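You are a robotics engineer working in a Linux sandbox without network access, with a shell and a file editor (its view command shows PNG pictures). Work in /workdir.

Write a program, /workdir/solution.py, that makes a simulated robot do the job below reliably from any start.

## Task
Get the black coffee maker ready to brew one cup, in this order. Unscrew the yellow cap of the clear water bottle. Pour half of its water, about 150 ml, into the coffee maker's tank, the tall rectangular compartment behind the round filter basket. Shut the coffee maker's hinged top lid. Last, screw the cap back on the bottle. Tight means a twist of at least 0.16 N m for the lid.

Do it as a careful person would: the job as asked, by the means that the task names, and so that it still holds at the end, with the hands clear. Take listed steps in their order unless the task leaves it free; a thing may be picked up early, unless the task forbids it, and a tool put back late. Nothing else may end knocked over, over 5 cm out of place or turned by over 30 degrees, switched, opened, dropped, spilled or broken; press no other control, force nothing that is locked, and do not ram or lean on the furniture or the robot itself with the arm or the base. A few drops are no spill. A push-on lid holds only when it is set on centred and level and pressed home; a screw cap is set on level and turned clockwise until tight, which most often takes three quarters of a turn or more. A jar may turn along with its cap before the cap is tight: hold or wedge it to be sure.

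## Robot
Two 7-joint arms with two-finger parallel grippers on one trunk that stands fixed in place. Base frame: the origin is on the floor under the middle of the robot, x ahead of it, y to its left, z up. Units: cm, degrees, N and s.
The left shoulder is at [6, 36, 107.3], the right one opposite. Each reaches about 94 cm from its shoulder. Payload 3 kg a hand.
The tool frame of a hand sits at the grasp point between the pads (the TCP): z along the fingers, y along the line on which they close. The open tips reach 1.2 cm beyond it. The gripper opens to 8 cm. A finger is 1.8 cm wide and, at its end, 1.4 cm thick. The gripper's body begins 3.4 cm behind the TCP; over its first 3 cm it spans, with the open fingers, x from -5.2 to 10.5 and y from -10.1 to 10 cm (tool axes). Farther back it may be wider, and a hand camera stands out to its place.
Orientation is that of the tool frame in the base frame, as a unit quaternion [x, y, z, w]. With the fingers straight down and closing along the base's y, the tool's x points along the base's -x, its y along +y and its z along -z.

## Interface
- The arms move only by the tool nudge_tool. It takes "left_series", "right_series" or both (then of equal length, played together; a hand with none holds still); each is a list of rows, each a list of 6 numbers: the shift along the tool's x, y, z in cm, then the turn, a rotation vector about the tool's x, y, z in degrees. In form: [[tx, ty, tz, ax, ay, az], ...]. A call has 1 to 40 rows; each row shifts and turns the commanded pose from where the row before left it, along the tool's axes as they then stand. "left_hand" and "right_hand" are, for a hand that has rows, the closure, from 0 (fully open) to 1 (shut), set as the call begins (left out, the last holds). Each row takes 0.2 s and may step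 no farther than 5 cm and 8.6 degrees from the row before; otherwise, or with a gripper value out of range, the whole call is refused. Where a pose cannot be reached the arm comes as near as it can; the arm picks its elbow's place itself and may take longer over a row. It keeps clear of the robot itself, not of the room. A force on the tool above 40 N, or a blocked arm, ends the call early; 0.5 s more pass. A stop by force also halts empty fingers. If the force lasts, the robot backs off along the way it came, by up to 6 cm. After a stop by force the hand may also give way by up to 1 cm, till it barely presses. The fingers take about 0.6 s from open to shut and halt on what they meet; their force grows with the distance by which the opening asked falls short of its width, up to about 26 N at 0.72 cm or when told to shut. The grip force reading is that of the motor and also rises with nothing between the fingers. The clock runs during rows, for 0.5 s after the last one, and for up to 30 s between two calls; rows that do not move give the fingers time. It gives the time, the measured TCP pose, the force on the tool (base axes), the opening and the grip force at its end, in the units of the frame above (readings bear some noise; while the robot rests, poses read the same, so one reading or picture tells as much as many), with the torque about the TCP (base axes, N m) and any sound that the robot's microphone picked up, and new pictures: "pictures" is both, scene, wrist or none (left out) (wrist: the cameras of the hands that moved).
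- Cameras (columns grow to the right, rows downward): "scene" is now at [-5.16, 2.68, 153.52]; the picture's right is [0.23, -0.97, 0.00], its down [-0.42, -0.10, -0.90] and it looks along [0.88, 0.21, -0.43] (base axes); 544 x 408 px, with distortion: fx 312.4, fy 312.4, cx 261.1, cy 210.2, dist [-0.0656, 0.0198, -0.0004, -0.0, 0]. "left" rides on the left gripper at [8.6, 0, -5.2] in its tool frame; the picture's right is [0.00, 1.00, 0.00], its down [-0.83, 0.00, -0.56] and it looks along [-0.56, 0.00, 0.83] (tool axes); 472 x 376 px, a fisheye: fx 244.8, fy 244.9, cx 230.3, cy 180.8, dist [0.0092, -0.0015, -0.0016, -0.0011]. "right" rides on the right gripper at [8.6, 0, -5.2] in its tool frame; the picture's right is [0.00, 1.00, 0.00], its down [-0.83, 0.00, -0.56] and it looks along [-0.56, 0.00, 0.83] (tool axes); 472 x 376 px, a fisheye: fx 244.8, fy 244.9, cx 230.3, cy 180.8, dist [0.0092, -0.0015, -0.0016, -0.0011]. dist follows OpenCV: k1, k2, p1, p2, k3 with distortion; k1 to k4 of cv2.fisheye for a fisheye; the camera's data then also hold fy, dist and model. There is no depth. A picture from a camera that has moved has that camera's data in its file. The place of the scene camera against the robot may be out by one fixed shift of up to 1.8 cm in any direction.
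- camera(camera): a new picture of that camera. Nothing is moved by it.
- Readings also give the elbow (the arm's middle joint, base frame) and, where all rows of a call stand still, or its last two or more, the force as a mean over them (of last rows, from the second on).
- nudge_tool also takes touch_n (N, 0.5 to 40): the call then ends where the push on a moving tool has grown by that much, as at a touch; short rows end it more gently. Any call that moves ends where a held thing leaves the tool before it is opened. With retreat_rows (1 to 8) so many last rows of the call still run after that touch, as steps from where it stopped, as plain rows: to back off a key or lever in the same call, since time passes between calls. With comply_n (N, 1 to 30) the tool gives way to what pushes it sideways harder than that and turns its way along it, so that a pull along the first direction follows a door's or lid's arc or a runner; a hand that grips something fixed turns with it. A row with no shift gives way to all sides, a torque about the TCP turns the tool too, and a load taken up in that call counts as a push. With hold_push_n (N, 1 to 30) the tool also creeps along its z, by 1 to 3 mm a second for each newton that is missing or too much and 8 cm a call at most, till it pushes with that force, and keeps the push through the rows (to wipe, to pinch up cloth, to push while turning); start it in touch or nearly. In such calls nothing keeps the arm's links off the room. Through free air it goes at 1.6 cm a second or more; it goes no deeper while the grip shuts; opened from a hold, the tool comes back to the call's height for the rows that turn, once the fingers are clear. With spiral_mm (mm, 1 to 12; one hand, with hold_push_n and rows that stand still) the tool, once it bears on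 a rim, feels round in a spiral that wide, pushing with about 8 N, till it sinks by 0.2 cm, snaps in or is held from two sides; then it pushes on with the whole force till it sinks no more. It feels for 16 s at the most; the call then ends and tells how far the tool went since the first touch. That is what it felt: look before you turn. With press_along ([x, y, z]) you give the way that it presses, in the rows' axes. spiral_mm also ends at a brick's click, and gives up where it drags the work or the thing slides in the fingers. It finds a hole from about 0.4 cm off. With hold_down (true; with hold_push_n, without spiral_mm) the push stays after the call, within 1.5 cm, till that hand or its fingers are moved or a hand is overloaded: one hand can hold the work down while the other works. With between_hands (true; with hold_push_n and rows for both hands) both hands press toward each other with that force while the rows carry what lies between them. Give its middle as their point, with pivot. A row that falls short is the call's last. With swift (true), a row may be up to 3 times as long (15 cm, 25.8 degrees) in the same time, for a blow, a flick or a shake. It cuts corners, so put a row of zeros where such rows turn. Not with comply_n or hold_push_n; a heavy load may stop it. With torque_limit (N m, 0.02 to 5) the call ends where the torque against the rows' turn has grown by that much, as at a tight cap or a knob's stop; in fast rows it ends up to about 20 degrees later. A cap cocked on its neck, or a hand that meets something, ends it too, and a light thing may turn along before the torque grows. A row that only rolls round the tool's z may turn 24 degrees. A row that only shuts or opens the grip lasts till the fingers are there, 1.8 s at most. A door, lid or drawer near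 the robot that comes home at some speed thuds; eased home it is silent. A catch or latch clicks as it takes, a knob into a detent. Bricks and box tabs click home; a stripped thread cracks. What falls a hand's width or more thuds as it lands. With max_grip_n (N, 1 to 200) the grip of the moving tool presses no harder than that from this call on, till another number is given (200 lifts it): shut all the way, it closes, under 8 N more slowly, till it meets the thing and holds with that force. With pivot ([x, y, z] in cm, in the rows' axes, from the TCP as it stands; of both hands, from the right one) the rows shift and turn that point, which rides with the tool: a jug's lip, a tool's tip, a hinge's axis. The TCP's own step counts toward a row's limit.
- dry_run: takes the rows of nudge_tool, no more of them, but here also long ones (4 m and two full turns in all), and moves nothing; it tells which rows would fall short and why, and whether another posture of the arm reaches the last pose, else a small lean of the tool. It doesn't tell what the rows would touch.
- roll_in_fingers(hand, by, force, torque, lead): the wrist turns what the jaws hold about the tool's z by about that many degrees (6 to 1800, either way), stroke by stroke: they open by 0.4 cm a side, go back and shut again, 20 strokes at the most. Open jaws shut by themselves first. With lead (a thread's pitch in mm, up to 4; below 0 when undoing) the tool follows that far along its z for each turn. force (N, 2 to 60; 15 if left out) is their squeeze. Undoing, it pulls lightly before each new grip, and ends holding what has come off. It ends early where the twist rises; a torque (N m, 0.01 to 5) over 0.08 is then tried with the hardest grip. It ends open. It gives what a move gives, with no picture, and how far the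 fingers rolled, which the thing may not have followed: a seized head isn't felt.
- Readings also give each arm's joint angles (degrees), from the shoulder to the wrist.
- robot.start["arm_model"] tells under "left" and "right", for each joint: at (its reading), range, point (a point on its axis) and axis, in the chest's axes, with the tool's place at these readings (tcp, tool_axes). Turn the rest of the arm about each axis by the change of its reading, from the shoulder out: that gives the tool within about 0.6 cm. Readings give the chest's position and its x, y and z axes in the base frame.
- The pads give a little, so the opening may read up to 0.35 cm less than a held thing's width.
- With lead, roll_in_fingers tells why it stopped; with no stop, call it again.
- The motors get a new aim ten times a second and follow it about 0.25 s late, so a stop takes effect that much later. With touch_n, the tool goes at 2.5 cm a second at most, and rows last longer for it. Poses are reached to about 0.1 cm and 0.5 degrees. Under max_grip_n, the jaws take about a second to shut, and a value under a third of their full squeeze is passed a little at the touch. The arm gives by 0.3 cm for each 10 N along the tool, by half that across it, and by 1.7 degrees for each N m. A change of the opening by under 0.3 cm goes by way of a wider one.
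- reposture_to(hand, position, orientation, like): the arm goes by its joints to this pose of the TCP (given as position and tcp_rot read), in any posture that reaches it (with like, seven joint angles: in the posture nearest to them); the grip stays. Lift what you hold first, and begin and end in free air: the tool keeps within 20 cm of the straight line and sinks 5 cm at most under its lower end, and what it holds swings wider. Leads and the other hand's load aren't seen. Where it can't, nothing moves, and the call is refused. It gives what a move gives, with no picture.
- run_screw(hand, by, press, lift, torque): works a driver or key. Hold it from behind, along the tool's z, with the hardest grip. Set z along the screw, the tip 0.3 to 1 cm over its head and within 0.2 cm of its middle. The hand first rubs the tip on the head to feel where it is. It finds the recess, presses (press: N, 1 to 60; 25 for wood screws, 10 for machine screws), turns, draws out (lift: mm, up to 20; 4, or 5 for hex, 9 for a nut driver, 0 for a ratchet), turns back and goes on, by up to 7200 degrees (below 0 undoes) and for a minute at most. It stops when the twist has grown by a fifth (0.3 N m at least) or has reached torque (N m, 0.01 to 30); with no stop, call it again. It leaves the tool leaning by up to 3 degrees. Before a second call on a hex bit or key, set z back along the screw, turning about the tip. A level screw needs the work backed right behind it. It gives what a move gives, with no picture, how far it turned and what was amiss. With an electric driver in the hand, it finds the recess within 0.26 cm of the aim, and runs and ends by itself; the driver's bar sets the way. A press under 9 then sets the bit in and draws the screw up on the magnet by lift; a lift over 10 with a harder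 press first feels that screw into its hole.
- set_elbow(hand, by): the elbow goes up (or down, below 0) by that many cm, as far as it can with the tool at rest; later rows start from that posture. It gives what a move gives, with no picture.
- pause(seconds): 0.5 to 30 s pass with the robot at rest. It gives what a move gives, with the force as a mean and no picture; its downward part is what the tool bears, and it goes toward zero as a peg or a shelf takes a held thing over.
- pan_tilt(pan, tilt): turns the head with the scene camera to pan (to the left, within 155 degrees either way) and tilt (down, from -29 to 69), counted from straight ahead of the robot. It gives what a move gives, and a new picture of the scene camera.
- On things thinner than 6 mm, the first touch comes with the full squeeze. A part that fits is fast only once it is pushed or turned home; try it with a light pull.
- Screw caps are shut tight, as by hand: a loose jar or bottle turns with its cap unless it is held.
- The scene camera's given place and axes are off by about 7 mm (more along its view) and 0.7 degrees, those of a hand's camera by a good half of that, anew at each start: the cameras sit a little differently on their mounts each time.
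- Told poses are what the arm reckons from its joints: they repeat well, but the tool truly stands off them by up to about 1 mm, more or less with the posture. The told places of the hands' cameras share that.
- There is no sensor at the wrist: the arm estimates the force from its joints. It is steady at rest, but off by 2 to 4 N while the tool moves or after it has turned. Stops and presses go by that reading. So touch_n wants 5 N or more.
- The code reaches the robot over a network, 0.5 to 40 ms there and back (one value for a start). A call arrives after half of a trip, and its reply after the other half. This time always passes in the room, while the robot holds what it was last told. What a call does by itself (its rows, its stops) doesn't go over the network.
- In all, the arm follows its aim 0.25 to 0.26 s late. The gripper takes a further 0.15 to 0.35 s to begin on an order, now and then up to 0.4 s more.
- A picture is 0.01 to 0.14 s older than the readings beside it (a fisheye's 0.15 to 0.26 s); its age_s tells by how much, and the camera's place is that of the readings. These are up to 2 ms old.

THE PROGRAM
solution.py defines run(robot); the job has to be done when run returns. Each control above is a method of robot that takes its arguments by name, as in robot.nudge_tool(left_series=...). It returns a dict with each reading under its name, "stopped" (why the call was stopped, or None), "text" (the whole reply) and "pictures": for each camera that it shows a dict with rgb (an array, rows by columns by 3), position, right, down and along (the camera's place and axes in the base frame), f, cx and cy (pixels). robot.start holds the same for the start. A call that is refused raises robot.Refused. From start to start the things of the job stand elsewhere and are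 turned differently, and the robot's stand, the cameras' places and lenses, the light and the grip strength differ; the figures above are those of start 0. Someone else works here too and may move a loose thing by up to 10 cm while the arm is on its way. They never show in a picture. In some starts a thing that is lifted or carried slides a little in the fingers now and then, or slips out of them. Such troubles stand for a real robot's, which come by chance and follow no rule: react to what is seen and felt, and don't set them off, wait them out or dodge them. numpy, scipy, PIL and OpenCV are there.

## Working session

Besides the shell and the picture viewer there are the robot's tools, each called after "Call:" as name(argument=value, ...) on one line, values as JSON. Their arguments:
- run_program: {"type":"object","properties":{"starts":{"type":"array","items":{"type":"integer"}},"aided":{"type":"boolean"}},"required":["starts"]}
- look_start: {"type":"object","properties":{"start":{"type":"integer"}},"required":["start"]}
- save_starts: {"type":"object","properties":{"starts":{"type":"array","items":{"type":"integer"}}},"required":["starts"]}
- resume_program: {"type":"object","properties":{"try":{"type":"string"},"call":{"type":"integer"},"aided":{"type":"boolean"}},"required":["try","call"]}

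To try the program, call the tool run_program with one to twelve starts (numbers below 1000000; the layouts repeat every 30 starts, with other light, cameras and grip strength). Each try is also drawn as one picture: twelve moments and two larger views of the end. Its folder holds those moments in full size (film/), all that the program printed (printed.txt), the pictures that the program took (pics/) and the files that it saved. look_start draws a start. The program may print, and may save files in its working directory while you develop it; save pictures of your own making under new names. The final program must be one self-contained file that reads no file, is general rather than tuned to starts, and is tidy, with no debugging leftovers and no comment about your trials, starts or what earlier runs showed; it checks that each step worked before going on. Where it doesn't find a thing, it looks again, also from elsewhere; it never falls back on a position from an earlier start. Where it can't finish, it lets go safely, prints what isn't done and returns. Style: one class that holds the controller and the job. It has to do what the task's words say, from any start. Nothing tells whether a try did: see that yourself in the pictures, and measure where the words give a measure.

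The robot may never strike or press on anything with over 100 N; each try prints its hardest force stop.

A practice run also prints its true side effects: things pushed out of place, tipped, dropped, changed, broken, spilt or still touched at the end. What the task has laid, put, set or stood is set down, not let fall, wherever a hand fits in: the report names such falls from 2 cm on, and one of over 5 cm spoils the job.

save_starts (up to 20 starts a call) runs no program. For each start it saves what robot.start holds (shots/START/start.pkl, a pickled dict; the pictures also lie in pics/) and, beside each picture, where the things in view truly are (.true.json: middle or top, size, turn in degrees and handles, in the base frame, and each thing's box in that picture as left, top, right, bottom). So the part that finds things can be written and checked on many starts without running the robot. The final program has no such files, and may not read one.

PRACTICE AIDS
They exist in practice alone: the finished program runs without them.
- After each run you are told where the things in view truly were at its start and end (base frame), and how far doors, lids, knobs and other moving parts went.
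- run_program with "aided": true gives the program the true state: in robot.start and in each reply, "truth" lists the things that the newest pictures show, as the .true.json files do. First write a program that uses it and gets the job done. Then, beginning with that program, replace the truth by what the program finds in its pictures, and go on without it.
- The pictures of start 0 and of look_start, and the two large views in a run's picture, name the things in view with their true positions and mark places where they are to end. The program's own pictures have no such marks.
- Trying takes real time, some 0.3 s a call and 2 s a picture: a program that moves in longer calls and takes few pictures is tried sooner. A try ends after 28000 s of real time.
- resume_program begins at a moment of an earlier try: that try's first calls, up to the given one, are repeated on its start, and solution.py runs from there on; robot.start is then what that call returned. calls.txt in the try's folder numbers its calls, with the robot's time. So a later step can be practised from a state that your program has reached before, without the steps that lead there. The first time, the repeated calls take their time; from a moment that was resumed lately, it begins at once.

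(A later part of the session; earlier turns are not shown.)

```bash
cd /workdir; cut -c1-200 runs/009_start0/trace.txt | sed -e 's/  */ /g' -e "s/{'stopped': .stopped in row.*changed.*/TOUCH/" -e 's/unscrew_cap>/U>/; s/move_bottle>/mb>/; s/lift_bottle>/lb>/; s/screw_cap_on>/S>/; s/pour_half>/P>/'
```

```text
1 t2 U>survey
2 t4 U>survey L [ 35.96 29.93 135.94] g8.01 F1
3 t8 U>survey R [ 58. -42.07 128.03] g8.01 F2
4 t9 U>survey R [ 58.03 -41.97 128.01] g8.01 F2
 fit_machine -> [70.5 7.25 91.25 0. ]
 spot_bottle -> [81.55 -9.45 91.25]
5 t12 U>brace_bottle>mb>lb>take_bottle R [ 77.74 -23.1 123.19] g8.01 F2
 spot_bottle -> [81.55 -8.75 91.25]
6 t14 U>brace_bottle>mb>lb>take_bottle R [ 79. -17.65 104.33] g8.01 F3
 fit_yellow -> ([ 81.85 -9.5 111.95], 0.34)
7 t16 U>brace_bottle>mb>lb>take_bottle R [ 81.72 -9.85 102.97] g8.01 F3 in[ 0.87 -0.14 0.67] tilt0
8 t18 U>brace_bottle>mb>lb>take_bottle>grip_bottle>set_grip R [ 81.74 -9.87 103.01] g6.37 F4 in[0.82 0.07 0.62] tilt0
9 t20 U>brace_bottle>mb>lift_bottle R [ 81.72 -9.85 105.5 ] g6.37 F4 in[ 0.9 -0.05 0.65] tilt1
 slip -> 0.04
10 t24 U>brace_bottle>move_bottle R [ 57.89 -13.71 105.32] g6.37 F4 in[0.82 0.03 0.67] tilt0
 slip -> 0.04
 slip -> 0.04
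11 t26 U>brace_bottle>mb>stand_bottle R [ 56.39 -12.17 104.02] g6.37 F5 in[0.79 0.03 0.64] tilt10
12 t28 U>brace_bottle>mb>stand_bottle>touch R [ 56.44 -12.19 103.24] g6.37 F4 in[ 0.81 -0.01 0.67] tilt11 TOUCH
13 t32 U>left_to_work L [ 54.16 -9.71 120.9 ] g8.01 F3 up0.03 rel0
14 t33 U>look_at_top L [ 54.52 -10.01 117.95] g8.01 F2 in[-0.16 0.1 5.52] tilt11 up0.04 rel0
15 t37 U>look_at_top L [ 54.6 -10.09 117.96] g8.01 F2 in[0.11 0.1 5.53] tilt11 up0.03 rel0
 fit_yellow -> ([ 55.3 -10.56 112.09], 0.78)
 fit_top -> ([ 55.16 -10.41 113.12], [-0.13 0.14 0.98], 0.78)
16 t38 unscrew_cap L [ 55.14 -10.37 113.18] g8.01 F2 in[-0.13 -0.05 0.72] tilt11 up0.03 rel0
17 t58 unscrew_cap L [ 55.14 -10.07 114.03] g3.07 F3 in[0.04 0.02 0.74] tilt12 up0.88 rel278 {'stopped': 'it has come off its thread and is still held', 'fingers rolled': '-280.0', 'strokes': '3'}
18 t60 U>back_off L [ 54.53 -9.46 117.91] g3.07 F2 in[0.04 0. 0.73] tilt12
 fit_yellow -> ([0. 0. 0.9], 0.92)
 cap_depth -> 0.25
19 t61 U>lay_cap>left_to_work L [ 54.25 -9.68 120.93] g3.07 F1 in[0.06 0.01 0.74] tilt11
20 t63 U>lay_cap>rest_bottle>mb>lift_bottle R [ 57.85 -13.6 105.35] g6.34 F4 in[0.85 0. 0.67] tilt1
 slip -> 0.10
21 t66 U>lay_cap>rest_bottle>move_bottle R [ 78.38 -19.11 105.43] g6.34 F3 in[0.82 0.06 0.68] tilt2
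 slip -> 0.12
 slip -> 0.12
22 t67 U>lay_cap>rest_bottle>mb>stand_bottle R [ 78.41 -19.1 103.99] g6.34 F4 in[ 0.78 -0.01 0.68] tilt2
23 t70 U>lay_cap>rest_bottle>mb>stand_bottle>touch R [ 78.35 -19.16 103.05] g6.34 F1 in[0.86 0.02 0.63] tilt1 {'stopped': 'stopped in row 10 (right hand): the force on the tool chan
24 t72 U>lay_cap L [ 58.03 -13.24 94.25] g3.07 F4 in[ 0.06 -0.02 0.75] tilt1
25 t75 U>lay_cap>touch L [ 58.03 -13.19 92.82] g3.07 F1 in[0.03 0.01 0.72] tilt1 TOUCH
26 t78 U>lay_cap>set_grip L [ 58.04 -13.19 92.82] g8.01 F1 in[0.04 0.02 0.82] tilt0
27 t79 U>lay_cap>back_off L [ 58. -13.22 97.83] g8.01 F2 in[ 0.01 -0. 5.83] tilt0
28 t82 P>left_to_post>left_to_work L [ 54.36 -9.65 120.95] g8.01 F3
29 t85 P>left_to_post L [ 42.28 25.13 133.38] g8.01 F4
 fit_machine -> [70.25 7.5 91.4 0. ]
30 t87 P>lift_bottle R [ 78.35 -19.15 105.42] g6.34 F4 in[0.83 0.02 0.62] tilt1
 slip -> 0.14
31 t91 pour_half R [ 81.53 -11.54 117.45] g6.34 F4 in[1.06 0.03 0.64] tilt31
 next_tilt -> 91.20
 slip -> 0.22
32 t91 P>machine_moved>view {'taken': ''}
 fit_machine -> [70.5 7.25 91.4 0. ]
33 t95 pour_half R [ 80.39 -6.28 125.26] g6.34 F5 in[1.18 0.01 0.67] tilt78
 slip -> 0.74
34 t100 P>end_pour R [ 78.31 -19.13 108.98] g6.37 F3 in[1.75 0.01 0.89] tilt1
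 slip -> 1.12
35 t102 P>end_pour>stand_bottle R [ 78.4 -19.05 105.44] g6.37 F4 in[ 1.73 -0.03 0.8 ] tilt2
36 t105 P>end_pour>stand_bottle>touch R [ 78.45 -19.04 103.96] g6.37 F3 in[1.75 0.01 0.78] tilt2 TOUCH
37 t106 P>lift_bottle R [ 78.32 -19.16 105.5 ] g6.37 F5 in[ 1.69 -0.01 0.78] tilt2
 slip -> 1.12
 slip -> 1.12
38 t107 P>lb>regrip>stand_bottle R [ 78.35 -19.08 105.35] g6.37 F3 in[1.73 0.03 0.82] tilt2
39 t110 P>lb>regrip>stand_bottle>touch R [ 78.31 -19.14 103.94] g6.37 F4 in[1.71 0.01 0.89] tilt2 TOUCH
40 t112 P>lb>regrip>set_grip R [ 78.31 -19.14 103.94] g7.96 F1 in[ 1.77 -0.02 1.12] tilt0
41 t114 P>lb>regrip R [ 78.38 -19.12 102.97] g7.96 F1 in[0.83 0.04 0.91] tilt0
42 t116 P>lb>regrip>grip_bottle R [ 78.54 -18.76 102.96] g7.96 F1 in[0.89 0.07 0.52] tilt0
43 t118 P>lb>regrip>grip_bottle>set_grip R [ 78.52 -18.75 102.96] g6.34 F1 in[0.79 0.04 0.5 ] tilt0
44 t119 P>lift_bottle R [ 78.53 -18.73 105.47] g6.34 F4 in[0.9 0.04 0.5 ] tilt0
 slip -> 0.00
45 t123 pour_half R [ 81.39 -11.64 117.39] g6.34 F4 in[0.8 0.03 0.53] tilt30
 next_tilt -> 91.20
 slip -> 0.04
46 t123 P>machine_moved>view {'taken': ''}
 fit_machine -> [70.5 7.25 91.4 0. ]
47 t128 pour_half R [ 80.39 -6.26 125.3 ] g6.34 F5 in[ 0.78 -0.01 0.45] tilt79
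 slip -> 0.04
48 t136 pour_half R [ 80.42 -6.36 126.56] g6.34 F5 in[ 0.73 -0.01 0.52] tilt91
49 t141 pour_half R [ 81.52 -11.72 117.45] g6.34 F2 in[0.86 0.07 0.52] tilt30
 water_level -> 5.48
PRINT The water line shows about 148 ml poured.
 next_tilt -> None
50 t144 P>end_pour R [ 78.3 -19.22 108.93] g6.34 F2 in[0.84 0.05 0.58] tilt0
 slip -> 0.00
51 t146 P>end_pour>stand_bottle R [ 78.4 -19.18 103.72] g6.34 F3 in[0.84 0.03 0.54] tilt0
52 t148 P>end_pour>stand_bottle>touch R [ 78.39 -19.14 102.97] g6.34 F1 in[0.89 0.01 0.52] tilt0 TOUCH
53 t149 shut_lid>left_to_post L [ 42.46 25.23 133.35] g8.01 F4
 fit_machine -> [70.25 7.5 91.4 0. ]
 lid_angle -> 95
54 t154 shut_lid L [ 63.49 23.98 131.97] g0.00 F6
55 t159 shut_lid L [ 63.61 4.8 126.61] g0.00 F3
56 t163 shut_lid>touch L [ 63.57 4.2 124.85] g0.00 F1 TOUCH
57 t165 shut_lid L [ 44.38 4.2 129.95] g0.00 F2
58 t167 shut_lid>left_to_post L [ 42.63 25.26 133.44] g8.01 F2
 lid_angle -> 0
59 t170 S>pick_cap>left_to_work L [ 54.22 -9.64 120.8 ] g8.01 F3
60 t170 S>pick_cap>spot_cap>view {'taken': ''}
 spot_cap -> [ 58.1 -13.35 91.4 ]
61 t173 S>pick_cap L [ 58.12 -13.38 97.39] g8.01 F3 in[0.01 0.23 5.39] tilt0
 fit_yellow -> ([ 57.85 -13.3 92.05], 0.96)
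62 t175 S>pick_cap L [ 57.86 -13.24 92.79] g8.01 F2 in[-0.13 -0.06 0.79] tilt0
63 t177 S>pick_cap>set_grip L [ 57.83 -13.24 92.78] g3.07 F2 in[-0.15 0.06 0.68] tilt0
64 t179 S>pick_cap>back_off L [ 57.83 -13.23 94.8 ] g3.07 F3 in[-0.14 0.05 0.7 ] tilt0
 fit_yellow -> ([0. 0. 0.7], 0.95)
 cap_depth -> 0.05
65 t181 S>pick_cap>left_to_work L [ 54.26 -9.82 121.04] g3.07 F3 in[-0.11 0.05 0.74] tilt10
66 t182 S>brace_bottle>mb>lift_bottle R [ 78.37 -19.16 105.41] g6.34 F1 in[ 0.83 -0. 0.53] tilt0
 slip -> 0.00
67 t186 S>brace_bottle>move_bottle R [ 57.92 -13.6 105.48] g6.34 F2 in[1.51 0. 0.57] tilt0
 slip -> 0.62
 slip -> 0.62
68 t187 S>brace_bottle>mb>regrip>stand_bottle R [ 57.93 -13.7 104.65] g6.34 F2 in[1.46 0.03 0.66] tilt1
69 t189 S>brace_bottle>mb>regrip>stand_bottle>touch R [ 57.98 -13.66 103.62] g6.34 F1 in[1.44 0.06 0.61] tilt1 {'stopped': 'stopped in row 9 (right hand): the force on the tool cha
70 t192 S>brace_bottle>mb>regrip>set_grip R [ 57.98 -13.66 103.62] g8.01 F0 in[1.56 0.13 0.5 ] tilt0
71 t193 S>brace_bottle>mb>regrip R [ 57.9 -13.61 103.01] g8.01 F1 in[0.96 0.06 0.38] tilt0
72 t195 S>brace_bottle>mb>regrip>grip_bottle R [ 57.78 -13.82 102.92] g8.01 F1 in[ 0.83 -0. 0.59] tilt0
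73 t197 S>brace_bottle>mb>regrip>grip_bottle>set_grip R [ 57.79 -13.83 102.92] g6.34 F1 in[0.73 0.01 0.58] tilt0
74 t198 S>brace_bottle>mb>lift_bottle R [ 57.86 -13.8 105.43] g6.34 F3 in[ 0.74 -0.03 0.56] tilt0
 slip -> 0.04
75 t200 S>brace_bottle>move_bottle R [ 57.77 -13.69 105.38] g6.34 F2 in[0.78 0. 0.66] tilt0
 slip -> 0.04
 slip -> 0.04
76 t201 S>brace_bottle>mb>stand_bottle R [ 56.41 -12.3 104.11] g6.34 F3 in[0.8 0.03 0.56] tilt10
77 t203 S>brace_bottle>mb>stand_bottle>touch R [ 56.45 -12.21 103.16] g6.34 F2 in[ 0.75 -0.03 0.57] tilt10 {'stopped': 'stopped in row 9 (right hand): the force on the tool change
78 t204 S>seat_cap>look_at_top L [ 54.7 -10.03 118.02] g3.07 F2 in[-0.16 0.01 0.73] tilt10
79 t208 S>seat_cap>look_at_top L [ 54.65 -10.06 118.03] g3.07 F5 in[-0.14 -0.08 0.77] tilt11
 fit_yellow -> ([ 55.48 -10.78 111.29], 0.37)
 fit_top -> ([ 55.23 -10.56 113.03], [-0.14 0.12 0.98], 0.37)
 fit_yellow -> ([0. 0. 0.7], 0.59)
 cap_depth -> 0.05
80 t210 S>seat_cap L [ 55.01 -10.35 114.59] g3.07 F4 in[-0.17 -0.05 0.74] tilt12 up1.42 rel174
81 t213 S>seat_cap L [ 55.12 -10.46 114.15] g3.07 F1 in[-0.17 -0.05 0.69] tilt11 up1.00 rel174 TOUCH
82 t217 S>seat_cap L [ 55.26 -10.46 113.46] g3.07 F0 in[-0.14 -0.08 0.7 ] tilt10 up0.30 rel174 {'stopped': 'stopped in row 5 (left hand): it sank and bears again, or is held from', 'the le
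83 t244 screw_cap_on L [ 55.33 -10.6 113.24] g4.78 F3 in[-0.11 -0.04 0.76] tilt10 up-0.01 rel264 {'stopped': 'the twist at the wrist rose to the torque asked for', 'fingers rolled': '271.0', 'stroke
84 t246 S>set_grip L [ 55.33 -10.6 113.24] g7.98 F3 in[-0.11 -0.04 0.76] tilt10 up-0.01 rel264
85 t248 S>back_off L [ 54.66 -9.99 118.2 ] g7.98 F4 in[-0.1 -0.02 5.8 ] tilt10 up-0.01 rel264
 fit_yellow -> ([ 55.46 -10.98 111.91], 0.74)
 fit_top -> ([ 55.31 -10.88 112.95], [-0.14 0.1 0.99], 0.74)
86 t252 put_bottle_back>left_to_post>left_to_work L [ 54.3 -9.58 120.88] g7.98 F3 up-0.01 rel264
87 t256 put_bottle_back>left_to_post L [ 42.6 25.3 133.37] g7.98 F1 up-0.01 rel264
88 t258 put_bottle_back>mb>lift_bottle R [ 57.84 -13.7 105.45] g6.34 F3 in[ 1.15 -0.04 0.64] tilt0
 slip -> 0.38
 slip -> 0.38
89 t259 put_bottle_back>mb>lb>regrip>stand_bottle R [ 57.76 -13.66 104.19] g6.34 F3 in[ 1.2 -0.03 0.61] tilt0
90 t261 put_bottle_back>mb>lb>regrip>stand_bottle>touch R [ 57.82 -13.64 103.38] g6.34 F2 in[1.18 0.06 0.66] tilt0 {'stopped': 'stopped in row 8 (right hand): the force on the tool c
91 t263 put_bottle_back>mb>lb>regrip>set_grip R [ 57.82 -13.63 103.38] g8.01 F1 in[ 1.29 -0.07 0.61] tilt0
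92 t265 put_bottle_back>mb>lb>regrip R [ 57.92 -13.64 102.95] g8.01 F1 in[0.87 0.02 0.51] tilt0
93 t267 put_bottle_back>mb>lb>regrip>grip_bottle>set_grip R [ 57.9 -13.62 102.95] g6.34 F1 in[ 0.78 -0. 0.48] tilt0
94 t268 put_bottle_back>mb>lift_bottle R [ 57.88 -13.61 105.42] g6.34 F2 in[ 0.85 -0.02 0.49] tilt0
 slip -> 0.02
95 t273 put_bottle_back>move_bottle R [ 81.77 -10. 105.54] g6.34 F3 in[ 0.87 -0.04 0.48] tilt0
 slip -> 0.04
 slip -> 0.04
96 t274 put_bottle_back>mb>stand_bottle R [ 81.75 -9.85 103.71] g6.34 F3 in[0.84 0.05 0.5 ] tilt0
97 t276 put_bottle_back>mb>stand_bottle>touch R [ 81.76 -9.91 102.96] g6.34 F1 in[0.79 0.05 0.45] tilt0 TOUCH
98 t278 put_bottle_back>leave_bottle>set_grip R [ 81.76 -9.91 102.96] g8.01 F1 in[0.88 0.08 0.56] tilt0
99 t280 put_bottle_back>leave_bottle>back_off R [ 79.34 -18.48 104.55] g8.01 F2
100 t282 put_bottle_back>leave_bottle R [ 78.12 -23.18 123.35] g8.01 F2
 spot_bottle -> [ 81.5 -10.55 91.4 ]
```

```bash
cd /workdir; grep -n -A32 -m1 "seat_cap" runs/009_start15/trace.txt | cut -c1-330 | sed -e 's/  */ /g' -e "s/{'stopped': .stopped in row.*changed.*/TOUCH/" -e 's/screw_cap_on>/S>/'
```

```text
90:56 t163 S>seat_cap>look_at_top L [ 59.09 -9.98 118.39] g3.02 F2 in[-0.61 -0.05 1.03] tilt10
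91-57 t167 S>seat_cap>look_at_top L [ 59.16 -9.95 118.39] g3.02 F1 in[-0.59 -0.06 1.01] tilt10
92- fit_yellow -> ([ 59.97 -10.57 111.06], 0.35)
93- fit_top -> ([ 59.69 -10.32 112.79], [-0.15 0.15 0.98], 0.35)
94- fit_yellow -> ([0. 0. 0.53], 0.34)
95- cap_depth -> -0.12
96-58 t169 S>seat_cap L [ 59.41 -10.11 114.39] g3.02 F6 in[-0.56 0.03 1.03] tilt12 up0.96 rel179
97-59 t170 S>seat_cap L [ 59.53 -10.1 114.36] g3.02 F2 in[-0.56 0.01 1. ] tilt11 up0.95 rel179 TOUCH
98-60 t188 S>seat_cap L [ 60. -10.02 114.38] g3.02 F5 in[-0.49 -0.03 1.01] tilt10 up0.94 rel178 {'the left tool went since the first touch': '[0.46, 0.08, 0.02]'}
99-61 t189 S>seat_cap>back_off L [ 59.59 -9.59 117.08] g3.02 F3 in[-0.59 0.02 1.03] tilt10
100-62 t193 S>seat_cap>look_at_top L [ 59.32 -10.07 118.31] g3.02 F3 in[-0.52 -0.03 1.44] tilt10
101-63 t196 S>seat_cap>look_at_top L [ 59.21 -9.93 118.5 ] g3.02 F1 in[-0.52 0.03 1.41] tilt8
102- fit_yellow -> ([ 60.09 -10.62 111.09], 0.37)
103- fit_top -> ([ 59.83 -10.37 112.82], [-0.14 0.14 0.98], 0.37)
104- fit_yellow -> ([0. 0. 0.93], 0.38)
105- cap_depth -> 0.28
106-64 t199 S>seat_cap L [ 59.61 -10.13 114.76] g3.02 F3 in[-0.56 -0.04 1.4 ] tilt9 up0.94 rel176
107-65 t200 S>seat_cap L [ 59.6 -10.03 114.73] g3.02 F2 in[-0.56 -0.03 1.37] tilt9 up0.94 rel177 TOUCH
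108-66 t217 S>seat_cap L [ 59.89 -9.56 114.71] g3.02 F11 in[-0.53 0.03 1.45] tilt8 up0.87 rel173 {'the left tool went since the first touch': '[0.29, 0.5, -0.04]'}
109-67 t218 S>seat_cap>back_off L [ 59.72 -8.99 117.37] g3.02 F1 in[-0.5 0.02 1.4 ] tilt8
110-68 t222 S>seat_cap>look_at_top L [ 59.19 -10.03 118.44] g3.02 F2 in[-0.44 -0.02 1.37] tilt11
111-69 t226 S>seat_cap>look_at_top L [ 59.24 -10.01 118.4 ] g3.02 F2 in[-0.51 -0.02 1.41] tilt6
112- fit_yellow -> ([ 60.12 -10.52 110.98], 0.34)
113- fit_top -> ([ 59.87 -10.25 112.71], [-0.14 0.15 0.98], 0.34)
114- fit_yellow -> ([0. 0. 0.88], 0.38)
115- cap_depth -> 0.22
116-70 t228 S>seat_cap L [ 59.64 -9.95 114.71] g3.02 F5 in[-0.5 -0.02 1.44] tilt8 up0.86 rel174
117-71 t230 S>seat_cap L [ 59.64 -9.99 114.73] g3.02 F0 in[-0.54 -0.06 1.38] tilt9 up0.95 rel174 TOUCH
118-72 t241 S>seat_cap L [ 59.3 -9.76 114.02] g3.02 F3 in[-0.53 0.01 1.36] tilt10 up0.32 rel174 {'stopped': 'stopped in row 5 (left hand): it sank and bears again, or is held from', 'the left tool went since the first touch': '[-0.24, 0.21, -0.69]', 'stopped in row 5 (left hand)': 'it sank and bears again, or is h
119-73 t242 S>seat_cap>back_off L [ 58.86 -9.3 116.99] g3.02 F4 in[-0.58 -0.01 1.45] tilt11
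120-74 t246 S>seat_cap>look_at_top L [ 59.39 -10.03 118.36] g3.02 F4 in[-0.44 -0.03 1.39] tilt10
121-75 t250 S>seat_cap>look_at_top L [ 59.2 -10.01 118.32] g3.02 F3 in[-0.54 0.02 1.43] tilt8
122- fit_yellow -> ([ 60.12 -10.55 111.03], 0.43)
```

```bash
cd /workdir; ls; ls runs | tail -20; cat dev/job.py
```

```text
dev
pics
runs
shots
solution.py
start0
003_start7
004_start7
005_start7
006_start7
007_start11
007_start4
008_start0
008_start1
008_start10
008_start13
008_start14
008_start15
008_start18
008_start19
008_start2
008_start3
008_start5
008_start8
009_start0
009_start15
"""Get the coffee maker ready: uncap the bottle, pour half into the tank, shut the lid, recap.

The right hand holds the bottle from the side, with its camera low, where it sees the label's
lower edge and the water line. The left hand works the cap and the lid. Units: cm, degrees, N.
"""
import itertools

import cv2
import numpy as np
from scipy.ndimage import map_coordinates
from scipy.spatial.transform import Rotation

X, Y, Z = np.eye(3)


class CoffeeJob:
    LEFT_SHOULDER = np.array([6.0, 36.0, 107.3])
    RIGHT_SHOULDER = np.array([6.0, -36.0, 107.3])

    # The bottle: heights above its foot.
    BOTTLE_RADIUS = 3.2
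    FULL_LEVEL = 10.55
    HALF_LEVEL = 5.4
    LABEL_EDGE = 6.15
    GRIP_HEIGHT = 11.5
    MOUTH = 21.3
    CAP_TOP = 21.6
    # Yellow cylinders, as (height of the middle, length): the cap, the neck's ring, and both.
    CAP = (20.95, 1.3)
    RING = (19.83, 0.4)
    CAP_AND_RING = (20.55, 1.8)

    # The coffee maker's frame: origin on the counter under its middle, x to its back.
    HINGE = np.array([0.0, 7.9, 30.9])
    OVER_TANK = np.array([8.6, -4.0, 35.3])
    WORK_SPOT = np.array([-12.5, -20.5, 0.0])
    REST_SPOT = np.array([8.0, -26.0, 0.0])

    LEAN = 10.0             # of the bottle toward the left shoulder, to bring the cap within reach
    CARRY_HEIGHT = 2.5
    POUR_TILT = 91.2        # leaves about half of the water in the bottle
    LEVEL_PER_DEGREE = 0.75

    def __init__(self, robot):
        self.robot = robot
        self.reply = robot.start
        self.mount = {}         # each hand camera's offset from its given place, in tool axes
        self.machine = None     # x, y, z of the counter, yaw
        self.bottle = None      # the bottle's foot, where it was last seen or stood
        self.home = None        # the foot and the hand's yaw where the bottle was first taken
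        self.hold = None        # how the bottle sits in the right hand
        self.edge = None        # where a standing bottle's label edge shows in the right camera
        self.capped = True
        self.tilted = None      # the farthest tilt of the pour so far

    # ------------------------------------------------------------------ geometry

    @staticmethod
    def unit(vector):
        return np.asarray(vector, float) / np.linalg.norm(vector)

    def turn(self, axis, degrees):
        return Rotation.from_rotvec(self.unit(axis) * np.radians(degrees)).as_matrix()

    def frame(self, z, x):
        """Axes with the given z, and x as near to the given one as can be."""
        z = self.unit(z)
        x = self.unit(x - z * np.dot(x, z))
        return np.column_stack([x, np.cross(z, x), z])

    def pointing(self, yaw, pitch):
        """Tool axes with the fingers toward yaw and down by pitch, the camera beneath them."""
        return self.turn(Z, yaw) @ self.turn(Y, pitch) @ self.frame(X, -Z)

    def at(self, point):
        """A point of the coffee maker's frame, in the base frame."""
        return self.machine[:3] + self.turn(Z, self.machine[3]) @ point

    def from_machine(self, point):
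        return (point - self.machine[:3]) @ self.turn(Z, self.machine[3])

    def toward_left(self, point, degrees):
        """The turn that leans an upright thing at point toward the left shoulder."""
        return self.turn(np.cross(Z, self.LEFT_SHOULDER - point), degrees)

    # ------------------------------------------------------------------ motion

    def call(self, control, **arguments):
        reply = getattr(self.robot, control)(**arguments)
        self.reply = {**self.reply, **reply}
        return reply["stopped"] or ""

    def pose(self, hand):
        return (np.array(self.reply[hand + "_position"]),
                Rotation.from_quat(self.reply[hand + "_tcp_rot"]).as_matrix())

    def gap(self, hand):
        return self.reply[hand + "_finger_gap"]

    @staticmethod
    def row(start, end):
        turn = Rotation.from_matrix(start[1].T @ end[1]).as_rotvec()
        return np.r_[(end[0] - start[0]) @ start[1], np.degrees(turn)]

    def move(self, hand, poses, step=3.5, turn=6.5, grip=None, still=0, look=False, **options):
        """Go through poses in straight lines. Tells whether a touch that was asked for came."""
        path = [self.pose(hand)]
        for end in poses:
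            (position, axes), whole = path[-1], self.row(path[-1], end)
            count = max(np.linalg.norm(whole[:3]) / step, np.linalg.norm(whole[3:]) / turn, 1)
            path += [(position + part * (end[0] - position),
                      axes @ Rotation.from_rotvec(part * np.radians(whole[3:])).as_matrix())
                     for part in np.linspace(0, 1, int(np.ceil(count)) + 1)[1:]]
        path = path[1:] + path[-1:] * max(still, 2 * look)
        if grip is not None:
            options[hand + "_hand"] = grip
        while path:
            part, path = path[:40], path[40:]
            if look and not path:
                options["pictures"] = "wrist"
            rows = [self.row(a, b).tolist() for a, b in zip([self.pose(hand)] + part, part)]
            stopped = self.call("nudge_tool", **{hand + "_series": rows}, **options)
            if stopped and "touch_n" in options:
                return True
            miss = self.row(self.pose(hand), part[-1])
            if stopped or np.linalg.norm(miss[:3]) > 1.2 or np.linalg.norm(miss[3:]) > 2:
                raise RuntimeError(stopped or f"the {hand} hand fell short of its way")
        return False

    def touch(self, hand, end, force=6):
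        return self.move(hand, [end], step=0.15, still=2, touch_n=force)

    def set_grip(self, hand, closure):
        self.move(hand, [], grip=closure, still=6, look=True)

    def back_off(self, hand, distance, **options):
        position, axes = self.pose(hand)
        self.move(hand, [(position - distance * axes[:, 2], axes)], step=1.2, **options)

    # ------------------------------------------------------------------ vision

    def view(self, camera, fresh=False):
        """A camera's picture with its place, and a map for each colour that matters."""
        if fresh or camera not in self.reply["pictures"]:
            self.call("camera", camera=camera)
        picture = self.reply["pictures"][camera]
        eye = np.array(picture["position"], float)
        if camera in self.mount:
            eye += self.pose(camera)[1] @ self.mount[camera]
        r, g, b = cv2.split(cv2.GaussianBlur(np.float32(picture["rgb"]), (0, 0), 0.7))
        yellow = (g - b - 0.7 * abs(r - g)) / (g + 30)
        warm = r - 0.5 * b
        return dict(picture, eye=eye,
                    axes=np.array([picture[name] for name in ("right", "down", "along")]),
                    yellow=np.clip((yellow - 0.15) / 0.25, 0, 1) * (r > 1.05 * g),
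                    green=np.clip(((g - r) / (g + r + 20) + 0.02) / 0.12, 0, 1),
                    black=np.clip((0.6 - warm / np.median(warm)) / 0.3, 0, 1),
                    pale=np.log(b + 15))

    @staticmethod
    def project(view, points):
        """Rows and columns of points in a view."""
        x, y, z = np.moveaxis((points - view["eye"]) @ view["axes"].T, -1, 0)
        off, k = np.hypot(x, y) + 1e-9, view["dist"]
        if view["model"] == "fisheye":
            t, terms = np.minimum(np.arctan2(off, z), 1.5), [k[3], k[2], k[1], k[0], 1]
        else:
            t, terms = np.minimum(off / np.maximum(z, 1e-6), 2.0), [k[4], k[1], k[0], 1]
        scale = t * np.polyval(terms, t * t) / off
        return view["cy"] + view["fy"] * scale * y, view["cx"] + view["f"] * scale * x

    def sample(self, view, colour, points):
        return map_coordinates(view[colour], self.project(view, points), order=1, cval=np.nan)

    def contrast(self, view, colour, inner, outer, shifts):
        """For each shift, how much more of a colour the inner points show than the outer."""
        inside, outside = (self.sample(view, colour, p + shifts[:, None]) for p in (inner, outer))
        return np.clip(np.nan_to_num(inside - outside), -1, 1).mean(axis=1)

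    @staticmethod
    def search(score, guess, span, step, rounds=4):
        """The best of a grid over guess +- span, then a climb in ever finer steps."""
        best, span, top = np.array(guess, float), np.array(span, float), -np.inf
        while rounds:
            ticks = [step * np.arange(-n, n + 1) for n in np.ceil(span / step)]
            trials = best + np.array(list(itertools.product(*ticks)))
            scores = np.concatenate([score(trials[i:i + 1000])
                                     for i in range(0, len(trials), 1000)])
            if scores.max() <= top + 1e-4:
                step, rounds = step / 2, rounds - 1
            best, top, span = trials[scores.argmax()], scores.max(), np.sign(span) * step
        return best, top

    def calibrate(self, hand):
        """Find how a hand's camera sits on its mount from the white flanks of the fingers."""
        view = self.view(hand)
        view["pale"] = cv2.GaussianBlur(view["pale"], (0, 0), 1.5)
        tcp, axes = self.pose(hand)
        # Edges of a flank, as (distance from the pad's face, tool z); white is on their right.
        edges = np.array([[(0.93, -0.45), (0.93, 0.85)], [(1.05, 0.98), (1.33, 0.98)],
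                          [(1.45, 0.85), (1.45, -0.45)], [(1.66, -0.7), (2.6, -2.08)],
                          [(2.68, -2.3), (2.68, -2.9)]])

        def beside(margin):
            y, z = np.vstack([np.linspace(a, b, 7) + margin * self.unit([b[1] - a[1], a[0] - b[0]])
                              for a, b in edges]).T
            flank = np.column_stack([np.full(len(y), 0.9), y + self.gap(hand) / 2, z])
            return tcp + np.vstack([flank, flank * [1, -1, 1]]) @ axes.T

        inner, outer = beside(0.1), beside(-0.1)
        offset, score = self.search(
            lambda offsets: self.contrast(view, "pale", inner, outer, -offsets @ axes.T),
            [0, 0, 0], [1.3, 1.2, 1.7], 0.12)
        if score > 0.35:
            self.mount[hand] = offset

    def fit_yellow(self, views, guess, axis, length, span):
        """The middle of a yellow cylinder near guess, and its score in the poorest view."""
        outlines = []
        for view in views:
            sight = view["eye"] - guess
            near, across, _ = self.frame(axis, sight).T
            graze = np.arccos(min(1.55 / (sight @ near), 1))
            angle = np.r_[np.linspace(-graze, graze, 14), np.linspace(graze, 2 * np.pi - graze, 14),
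                          [-graze, graze] * 3]
            level = np.sign(sight @ axis) * np.r_[[-1] * 14, [1] * 14, np.repeat([-0.5, 0, 0.5], 2)]
            radial = np.outer(np.cos(angle), near) + np.outer(np.sin(angle), across)
            outlines.append([(1.55 + margin) * radial + np.outer(level * (length + margin) / 2, axis)
                             for margin in (-0.13, 0.13)])

        def scores(middles):
            return np.array([self.contrast(view, "yellow", *outline, middles)
                             for view, outline in zip(views, outlines)])

        middle, _ = self.search(lambda middles: scores(middles).mean(axis=0), guess, span, 0.2)
        return middle, scores(middle[None]).min()

    def patch(self, view, colour, middles, radius, surround):
        """For each middle, how much more of a colour a round patch shows than its surround."""
        sight = middles - view["eye"]
        across = np.cross(sight, Z)
        across, up = (v / np.linalg.norm(v, axis=1)[:, None]
                      for v in (across, np.cross(across, sight)))
        angle = np.linspace(0, 2 * np.pi, 8, endpoint=False)[:, None, None]
        circle = np.cos(angle) * across + np.sin(angle) * up
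        inner, outer = (np.nan_to_num(self.sample(view, colour, middles + size * circle))
                        for size in (radius, surround))
        return (inner - outer).mean(axis=0)

    def spot_bottle(self, view, guess, reach):
        """The foot of the standing bottle within reach of guess, or None."""
        if not self.capped:
            height, length = self.RING
            ring, score = self.fit_yellow([view], guess + height * Z, Z, length, [reach, reach, 0])
            return ring - height * Z if score > 0.27 else None

        def likeness(feet):
            cap = self.patch(view, "yellow", feet + self.CAP_AND_RING[0] * Z, 1.0, 2.4)
            label = self.patch(view, "pale", feet + 9 * Z, 1.8, 5.5)
            return cap * np.clip(0.3 + 2 * label, 0, 1)

        foot, score = self.search(likeness, guess, [reach, reach, 0], 0.7, rounds=2)
        return foot if score > 0.5 else None

    def label_edge(self, view, foot, axis):
        """The height along the bottle at which the label's green lower edge shows, or None."""
        arc = foot + self.near_wall(view, foot, axis, 36)
        (height,), score = self.search(
            lambda heights: self.contrast(view, "green", arc + 0.06 * axis, arc - 0.06 * axis,
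                                          heights * axis), [5.0], [3.5], 0.04, rounds=2)
        return height if score > 0.22 else None

    def near_wall(self, view, foot, axis, degrees):
        near, across, _ = self.frame(axis, view["eye"] - foot).T
        angle = np.radians(np.arange(-degrees, degrees + 1, 2))
        return self.BOTTLE_RADIUS * (np.outer(np.cos(angle), near) + np.outer(np.sin(angle), across))

    def water_level(self):
        """The level of the tilted bottle's water, were it upright; None if the label hides it."""
        view = self.view("right")
        foot, axis = self.held_bottle()
        edge = self.label_edge(view, foot, axis)
        if edge is None:
            raise RuntimeError("the bottle's label is out of sight")
        wall = self.near_wall(view, foot, axis, 50)
        levels = np.arange(3.0, 8.0, 0.03)
        heights = levels[:, None] - wall[:, 2] / axis[2]
        line = foot + wall + heights[..., None] * axis
        below, above = (self.sample(view, "pale", line + side * axis) for side in (-0.07, 0.07))
        bare = (heights < edge - 0.25) & (self.sample(view, "green", line + 0.1 * axis) < 0.5)
        steps = np.clip(np.nan_to_num(below - above), -0.3, 0.3)
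        scores = (steps * bare).sum(axis=1) / (bare.sum(axis=1) + 6)
        return levels[scores.argmax()] + self.LABEL_EDGE - edge if scores.max() > 0.085 else None

    @staticmethod
    def disc(radius, height):
        angle = np.linspace(0, 2 * np.pi, 24, endpoint=False)
        return [-3.9, 0, height] + radius * (np.outer(np.cos(angle), X) + np.outer(np.sin(angle), Y))

    @staticmethod
    def box(xs, half_width, heights):
        return np.array(list(itertools.product(xs, (-half_width, half_width), heights)))

    def body_solids(self):
< truncated lines 332-555 >
                return
            self.regrip(foot, yaw)
        raise RuntimeError("the bottle keeps sliding in the fingers")

    def brace_bottle(self):
        self.move_bottle(self.at(self.WORK_SPOT), self.machine[3] + 75, self.LEAN)

    def rest_bottle(self):
        if np.linalg.norm(self.bottle - self.at(self.REST_SPOT)) > 3:
            self.move_bottle(self.at(self.REST_SPOT), self.machine[3] + 70)

    # ------------------------------------------------------------------ the cap

    def cap_axes(self, axis, roll):
        """Left tool axes down along axis; with no roll the camera is on the shoulder's side."""
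        toward = (self.LEFT_SHOULDER - self.at(self.WORK_SPOT)) * [1, 1, 0]
        return self.frame(-axis, toward) @ self.turn(Z, roll)

    def over_work(self, height, roll=-85, lean=LEAN):
        spot = self.at(self.WORK_SPOT)
        axis = self.toward_left(spot, lean) @ Z
        return spot + height * axis, self.cap_axes(axis, roll)

    def left_way(self):
        """The left hand's way round the coffee maker's front, from its post to the work spot."""
        return [(self.at([-28, 18, 42]), self.pointing(self.machine[3] - 15, 58)),
                (self.at([-28, -12, 37]), self.pointing(self.machine[3] + 10, 82)),
                self.over_work(30)]

    def left_at_work(self):
        return self.from_machine(self.pose("left")[0])[1] < -10

    def left_to_work(self):
        way = self.left_way()[1:]
        if self.left_at_work():
            low = self.from_machine(self.pose("left")[0])[2] < 13
            way = [self.over_work(14, lean=self.LEAN / 2)] * int(low) + way[1:]
        self.move("left", way)

    def left_to_post(self):
        way = self.left_way()[:1]
        if self.left_at_work():
            self.left_to_work()
            way = self.left_way()[1::-1]
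        self.move("left", way, grip=0, look=True)

    def look_at_top(self):
        """Two views of the braced bottle's top, from the left hand rolled by a right angle."""
        foot, axis = self.held_bottle()
        views = []
        for roll in (-85, 0):
            pose = foot + (self.CAP_TOP + 5) * axis, self.cap_axes(axis, roll)
            self.move("left", [pose], look=True)
            views.append(self.view("left"))
        return views

    def fit_top(self, views, part):
        """Where the top of a tight cap is, the bottle's axis, and the score of that part's fit."""
        foot, axis = self.held_bottle()
        middle, score = self.fit_yellow(views, foot + part[0] * axis, axis, part[1], [2, 2, 1.4])
        axis = self.unit(middle - foot - self.GRIP_HEIGHT * axis)
        return middle + (self.CAP_TOP - part[0]) * axis, axis, score

    def cap_depth(self):
        """How far the top of the cap in the left hand lies beyond the TCP; None if it has none."""
        if not 2.6 < self.gap("left") < 3.6:
            return None
        tcp, axes = self.pose("left")
        view = self.view("left")
        view.update(eye=(view["eye"] - tcp) @ axes, axes=view["axes"] @ axes)
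        middle, _ = self.fit_yellow([view], 0.8 * Z, Z, self.CAP[1], [0, 0, 1.2])
        return middle[2] - self.CAP[1] / 2

    def lay_cap(self):
        """Set the cap in the left hand down on the work spot."""
        self.left_to_work()
        self.rest_bottle()
        self.move("left", [self.over_work(14, lean=self.LEAN / 2), self.over_work(2.8, lean=0)])
        self.touch("left", self.over_work(0.6, lean=0))
        self.set_grip("left", 0)
        self.back_off("left", 5)

    def spot_cap(self):
        """The point of the counter under the loose cap, seen from one camera or another."""
        for camera in ("left", "scene"):
            view = self.view(camera)
            middle, score = self.search(
                lambda middles: self.patch(view, "yellow", middles, 0.9, 2.6),
                self.at([2, -26, self.CAP[1] / 2]), [22, 24, 0], 0.6, rounds=2)
            if score > 0.5:
                return middle - self.CAP[1] / 2 * Z
        return None

    def pick_cap(self):
        self.rest_bottle()
        for _ in range(5):
            self.left_to_work()
            place = self.spot_cap()
            if place is None:
                self.left_to_post()
                place = self.spot_cap()
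                if place is None:
                    raise RuntimeError("the cap is not in sight")
                self.left_to_work()
            axes = self.cap_axes(Z, -85)
            self.move("left", [self.over_work(14, lean=self.LEAN / 2), (place + 6 * Z, axes)],
                      grip=0, look=True)
            half = self.CAP[1] / 2 * Z
            middle, score = self.fit_yellow([self.view("left")], place + half, Z, self.CAP[1],
                                            [4, 4, 0])
            if score < 0.5:
                continue
            self.move("left", [(middle + 3 * Z, axes), (middle + half + 0.05 * Z, axes)], step=1)
            self.set_grip("left", 1)
            self.back_off("left", 2, look=True)
            depth = self.cap_depth()
            if depth is not None and depth < 0.35:
                self.left_to_work()
                return
            self.touch("left", (middle + half, axes))
            self.set_grip("left", 0)
            self.back_off("left", 5)
        raise RuntimeError("the cap could not be picked up")

    def seat_cap(self):
        """Set the held cap on the neck, and make sure that it has sunk over the rim."""
        for _ in range(4):
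            top, axis, score = self.fit_top(self.look_at_top(), self.RING)
            depth = self.cap_depth()
            if depth is None:
                raise RuntimeError("the cap has left the fingers")
            if score < 0.2:
                raise RuntimeError("the bottle's neck is not in sight")
            home, axes = top + depth * axis, self.cap_axes(axis, 0)
            self.move("left", [(home + 3 * axis, axes), (home + 1.6 * axis, axes)], step=1, still=2)
            self.move("left", [(home + 1.5 * axis, axes), (home - 0.3 * axis, axes)],
                      step=0.1, still=2, touch_n=6)
            if (self.pose("left")[0] - home) @ axis > 0.55:
                self.call("nudge_tool", left_series=[[0.0] * 6] * 5, hold_push_n=6, spiral_mm=5)
            if (self.pose("left")[0] - home) @ axis < 0.55:
                return
            self.back_off("left", 3)
        raise RuntimeError("the cap would not sit on the neck")

    # ------------------------------------------------------------------ the steps of the job

    def unscrew_cap(self):
        if self.machine is None:
            self.survey()
        self.brace_bottle()
        self.left_to_work()
        views = self.look_at_top()
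        top, axis, score = self.fit_top(views, self.CAP_AND_RING)
        if score > 0.6:
            axes = self.cap_axes(axis, 0)
            self.move("left", [(top + 3 * axis, axes), (top, axes)], step=1, still=1)
            self.call("roll_in_fingers", hand="left", by=-900, force=25, torque=1.0, lead=-3)
            if self.gap("left") > 3.5:
                raise RuntimeError("the cap has not come off its thread")
            self.back_off("left", 4, grip=1, look=True)
            self.capped = False
            if self.cap_depth() is None:
                raise RuntimeError("the cap has left the fingers")
            self.lay_cap()
        elif self.fit_top(views, self.RING)[2] < 0.2:
            raise RuntimeError("the bottle's top is not in sight")
        self.capped = False

    def pour_pose(self, tilt):
        """The right hand's pose with the bottle tilted that far on its way over the tank."""
        toward = self.turn(Z, self.machine[3] + 100) @ X
        tilting = self.turn(np.cross(Z, toward), tilt)
        mouth = (self.at(self.OVER_TANK) - np.interp(tilt, [0, 45, 73], [14, 8, 0]) * toward
                 + np.interp(tilt, [0, 45, 70, 90], [-3, 0, 0.8, -0.5]) * Z)
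        yaw = self.machine[3] + np.interp(tilt, [0, 75], [55, 38])
        return self.holding(mouth - self.MOUTH * tilting @ Z, yaw, tilting)

    def pour_way(self, start, end, degrees):
        count = int(np.ceil(abs(end - start) / degrees))
        return [self.pour_pose(tilt) for tilt in np.linspace(start, end, count + 1)]

    def end_pour(self):
        """Right the bottle, and stand it on the rest spot."""
        tilt = np.degrees(np.arccos(min(self.held_bottle()[1][2], 1)))
        foot, yaw = self.at(self.REST_SPOT), self.machine[3] + 70
        self.move("right", self.pour_way(tilt, 0, 6) + [self.holding(foot + 6 * Z, yaw)],
                  step=2, look=True)
        self.stand_bottle(foot, yaw)

    def next_tilt(self):
        """The tilt that should leave half of the water, or None when that is what is left."""
        if self.tilted is None:
            return self.POUR_TILT
        level = self.water_level()
        if level is not None and level < self.HALF_LEVEL + 0.35:
            poured = 150 * (self.FULL_LEVEL - level) / (self.FULL_LEVEL - self.HALF_LEVEL)
            print(f"The water line shows about {poured:.0f} ml poured.")
            return None
        if self.tilted > self.POUR_TILT + 5:
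            raise RuntimeError("the water line does not come down to the half mark")
        excess = 1.3 if level is None else level - self.HALF_LEVEL - 0.15
        return self.tilted + excess / self.LEVEL_PER_DEGREE

    def pour_half(self):
        """Tilt to the angle that leaves half, read the water line, and top up as needed."""
        self.left_to_post()
        self.machine_moved()
        for _ in range(4):
            self.rest_bottle()
            self.lift_bottle()
            try:
                self.move("right", self.pour_way(0, 30, 5), step=2, still=4, look=True)
                while True:
                    tilt = self.next_tilt()
                    if tilt is None:
                        return
                    if self.slip() > 0.5 or self.machine_moved():
                        break
                    self.move("right", self.pour_way(30, 79, 3), step=2, look=True)
                    slip = self.slip()
                    if slip > 0.5:
                        break
                    if self.tilted is None:
                        # A bottle that has moved in the fingers may be tilted more than the hand.
                        tilt -= 8 * max(slip - 0.15, 0)
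                    self.tilted = tilt
                    way = self.pour_way(79, tilt, 0.45)
                    self.move("right", way + way[-1:] * 12 + self.pour_way(tilt, 30, 5),
                              step=2, still=6, look=True)
            finally:
                self.end_pour()
        raise RuntimeError("the bottle keeps sliding in the fingers")

    def lid_pose(self, angle, off=2.4):
        """The left hand's pose with its shut fingers on the back of the lid, open that far."""
        position = self.at(self.HINGE + self.turn(-X, angle) @ [-7, -11, off])
        axes = self.turn(Z, self.machine[3]) @ self.turn(-X, 0.85 * angle) @ self.pointing(0, 58)
        return position, axes

    def shut_lid(self):
        for force in (6, 9, 12):
            self.left_to_post()
            self.machine_moved()
            angle = self.lid_angle(self.view("left")) + 5
            front = self.at(-16 * X) - self.machine[:3]
            position, axes = self.lid_pose(angle, 7)
            self.move("left", [(position + front, axes), (position, axes)], grip=1)
            try:
                self.move("left", [self.lid_pose(a) for a in range(max(angle, 10), 9, -5)], step=1.1)
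                touched = self.touch("left", self.lid_pose(-6), force)
                pressed_home = touched and self.pose("left")[0][2] < self.lid_pose(0, 3.0)[0][2]
            finally:
                position, axes = self.pose("left")
                position = position - 6 * axes[:, 2]
                self.move("left", [(position, axes), (position + front, axes)])
            self.left_to_post()
            if pressed_home and self.lid_angle(self.view("left")) < 20:
                return
        raise RuntimeError("the lid does not stay shut")

    def screw_cap_on(self):
        if not self.capped:
            self.pick_cap()
            self.brace_bottle()
            self.seat_cap()
            self.capped = True
        else:
            self.left_to_work()
            self.brace_bottle()
            top, axis, score = self.fit_top(self.look_at_top(), self.CAP_AND_RING)
            if score < 0.6:
                self.capped = False
                raise RuntimeError("the cap is not on the bottle")
            axes = self.cap_axes(axis, 0)
            self.move("left", [(top + 3 * axis, axes), (top, axes)], step=1, still=1)
        stopped = self.call("roll_in_fingers", hand="left", by=900, force=25, torque=0.3, lead=3)
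        self.set_grip("left", 0)
        self.back_off("left", 5, look=True)
        if "torque asked for" not in stopped:
            raise RuntimeError("the cap has not come tight")
        if self.fit_top([self.view("left")], self.CAP_AND_RING)[2] < 0.6:
            raise RuntimeError("the cap does not sit square on the bottle")

    def put_bottle_back(self):
        self.left_to_post()
        self.move_bottle(*self.home)
        self.leave_bottle()
        if self.spot_bottle(self.view("right"), self.bottle, 13) is None:
            raise RuntimeError("the bottle is not seen standing")

    def let_go(self):
        """Set down what the hands hold, and take them away from the things."""
        if self.machine is None:
            return
        if self.left_at_work():
            if self.capped or self.cap_depth() is None:
                self.set_grip("left", 0)
            self.back_off("left", 4)
            self.left_to_work()
        if self.hold:
            foot = self.held_bottle()[0]
            self.bottle = np.r_[foot[:2], self.machine[2]]
            if self.gap("right") > 4.5:
                self.stand_bottle(self.bottle, self.hand_yaw())
            else:
                self.leave_bottle()
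        if self.cap_depth() is not None:
            self.lay_cap()
        self.left_to_post()
        if self.hold:
            self.leave_bottle()

    def run(self):
        steps = [self.unscrew_cap, self.pour_half, self.shut_lid, self.screw_cap_on,
                 self.put_bottle_back]
        setbacks = 0
        while steps and setbacks < 4:
            try:
                steps[0]()
                steps.pop(0)
            except (RuntimeError, self.robot.Refused) as trouble:
                setbacks += 1
                print(f"Setback: {trouble}")
                try:
                    self.let_go()
                except (RuntimeError, self.robot.Refused) as further:
                    print(f"While letting go: {further}")
        if steps:
            print("Not done:", ", ".join(step.__name__.replace("_", " ") for step in steps))


def run(robot):
    CoffeeJob(robot).run()
```

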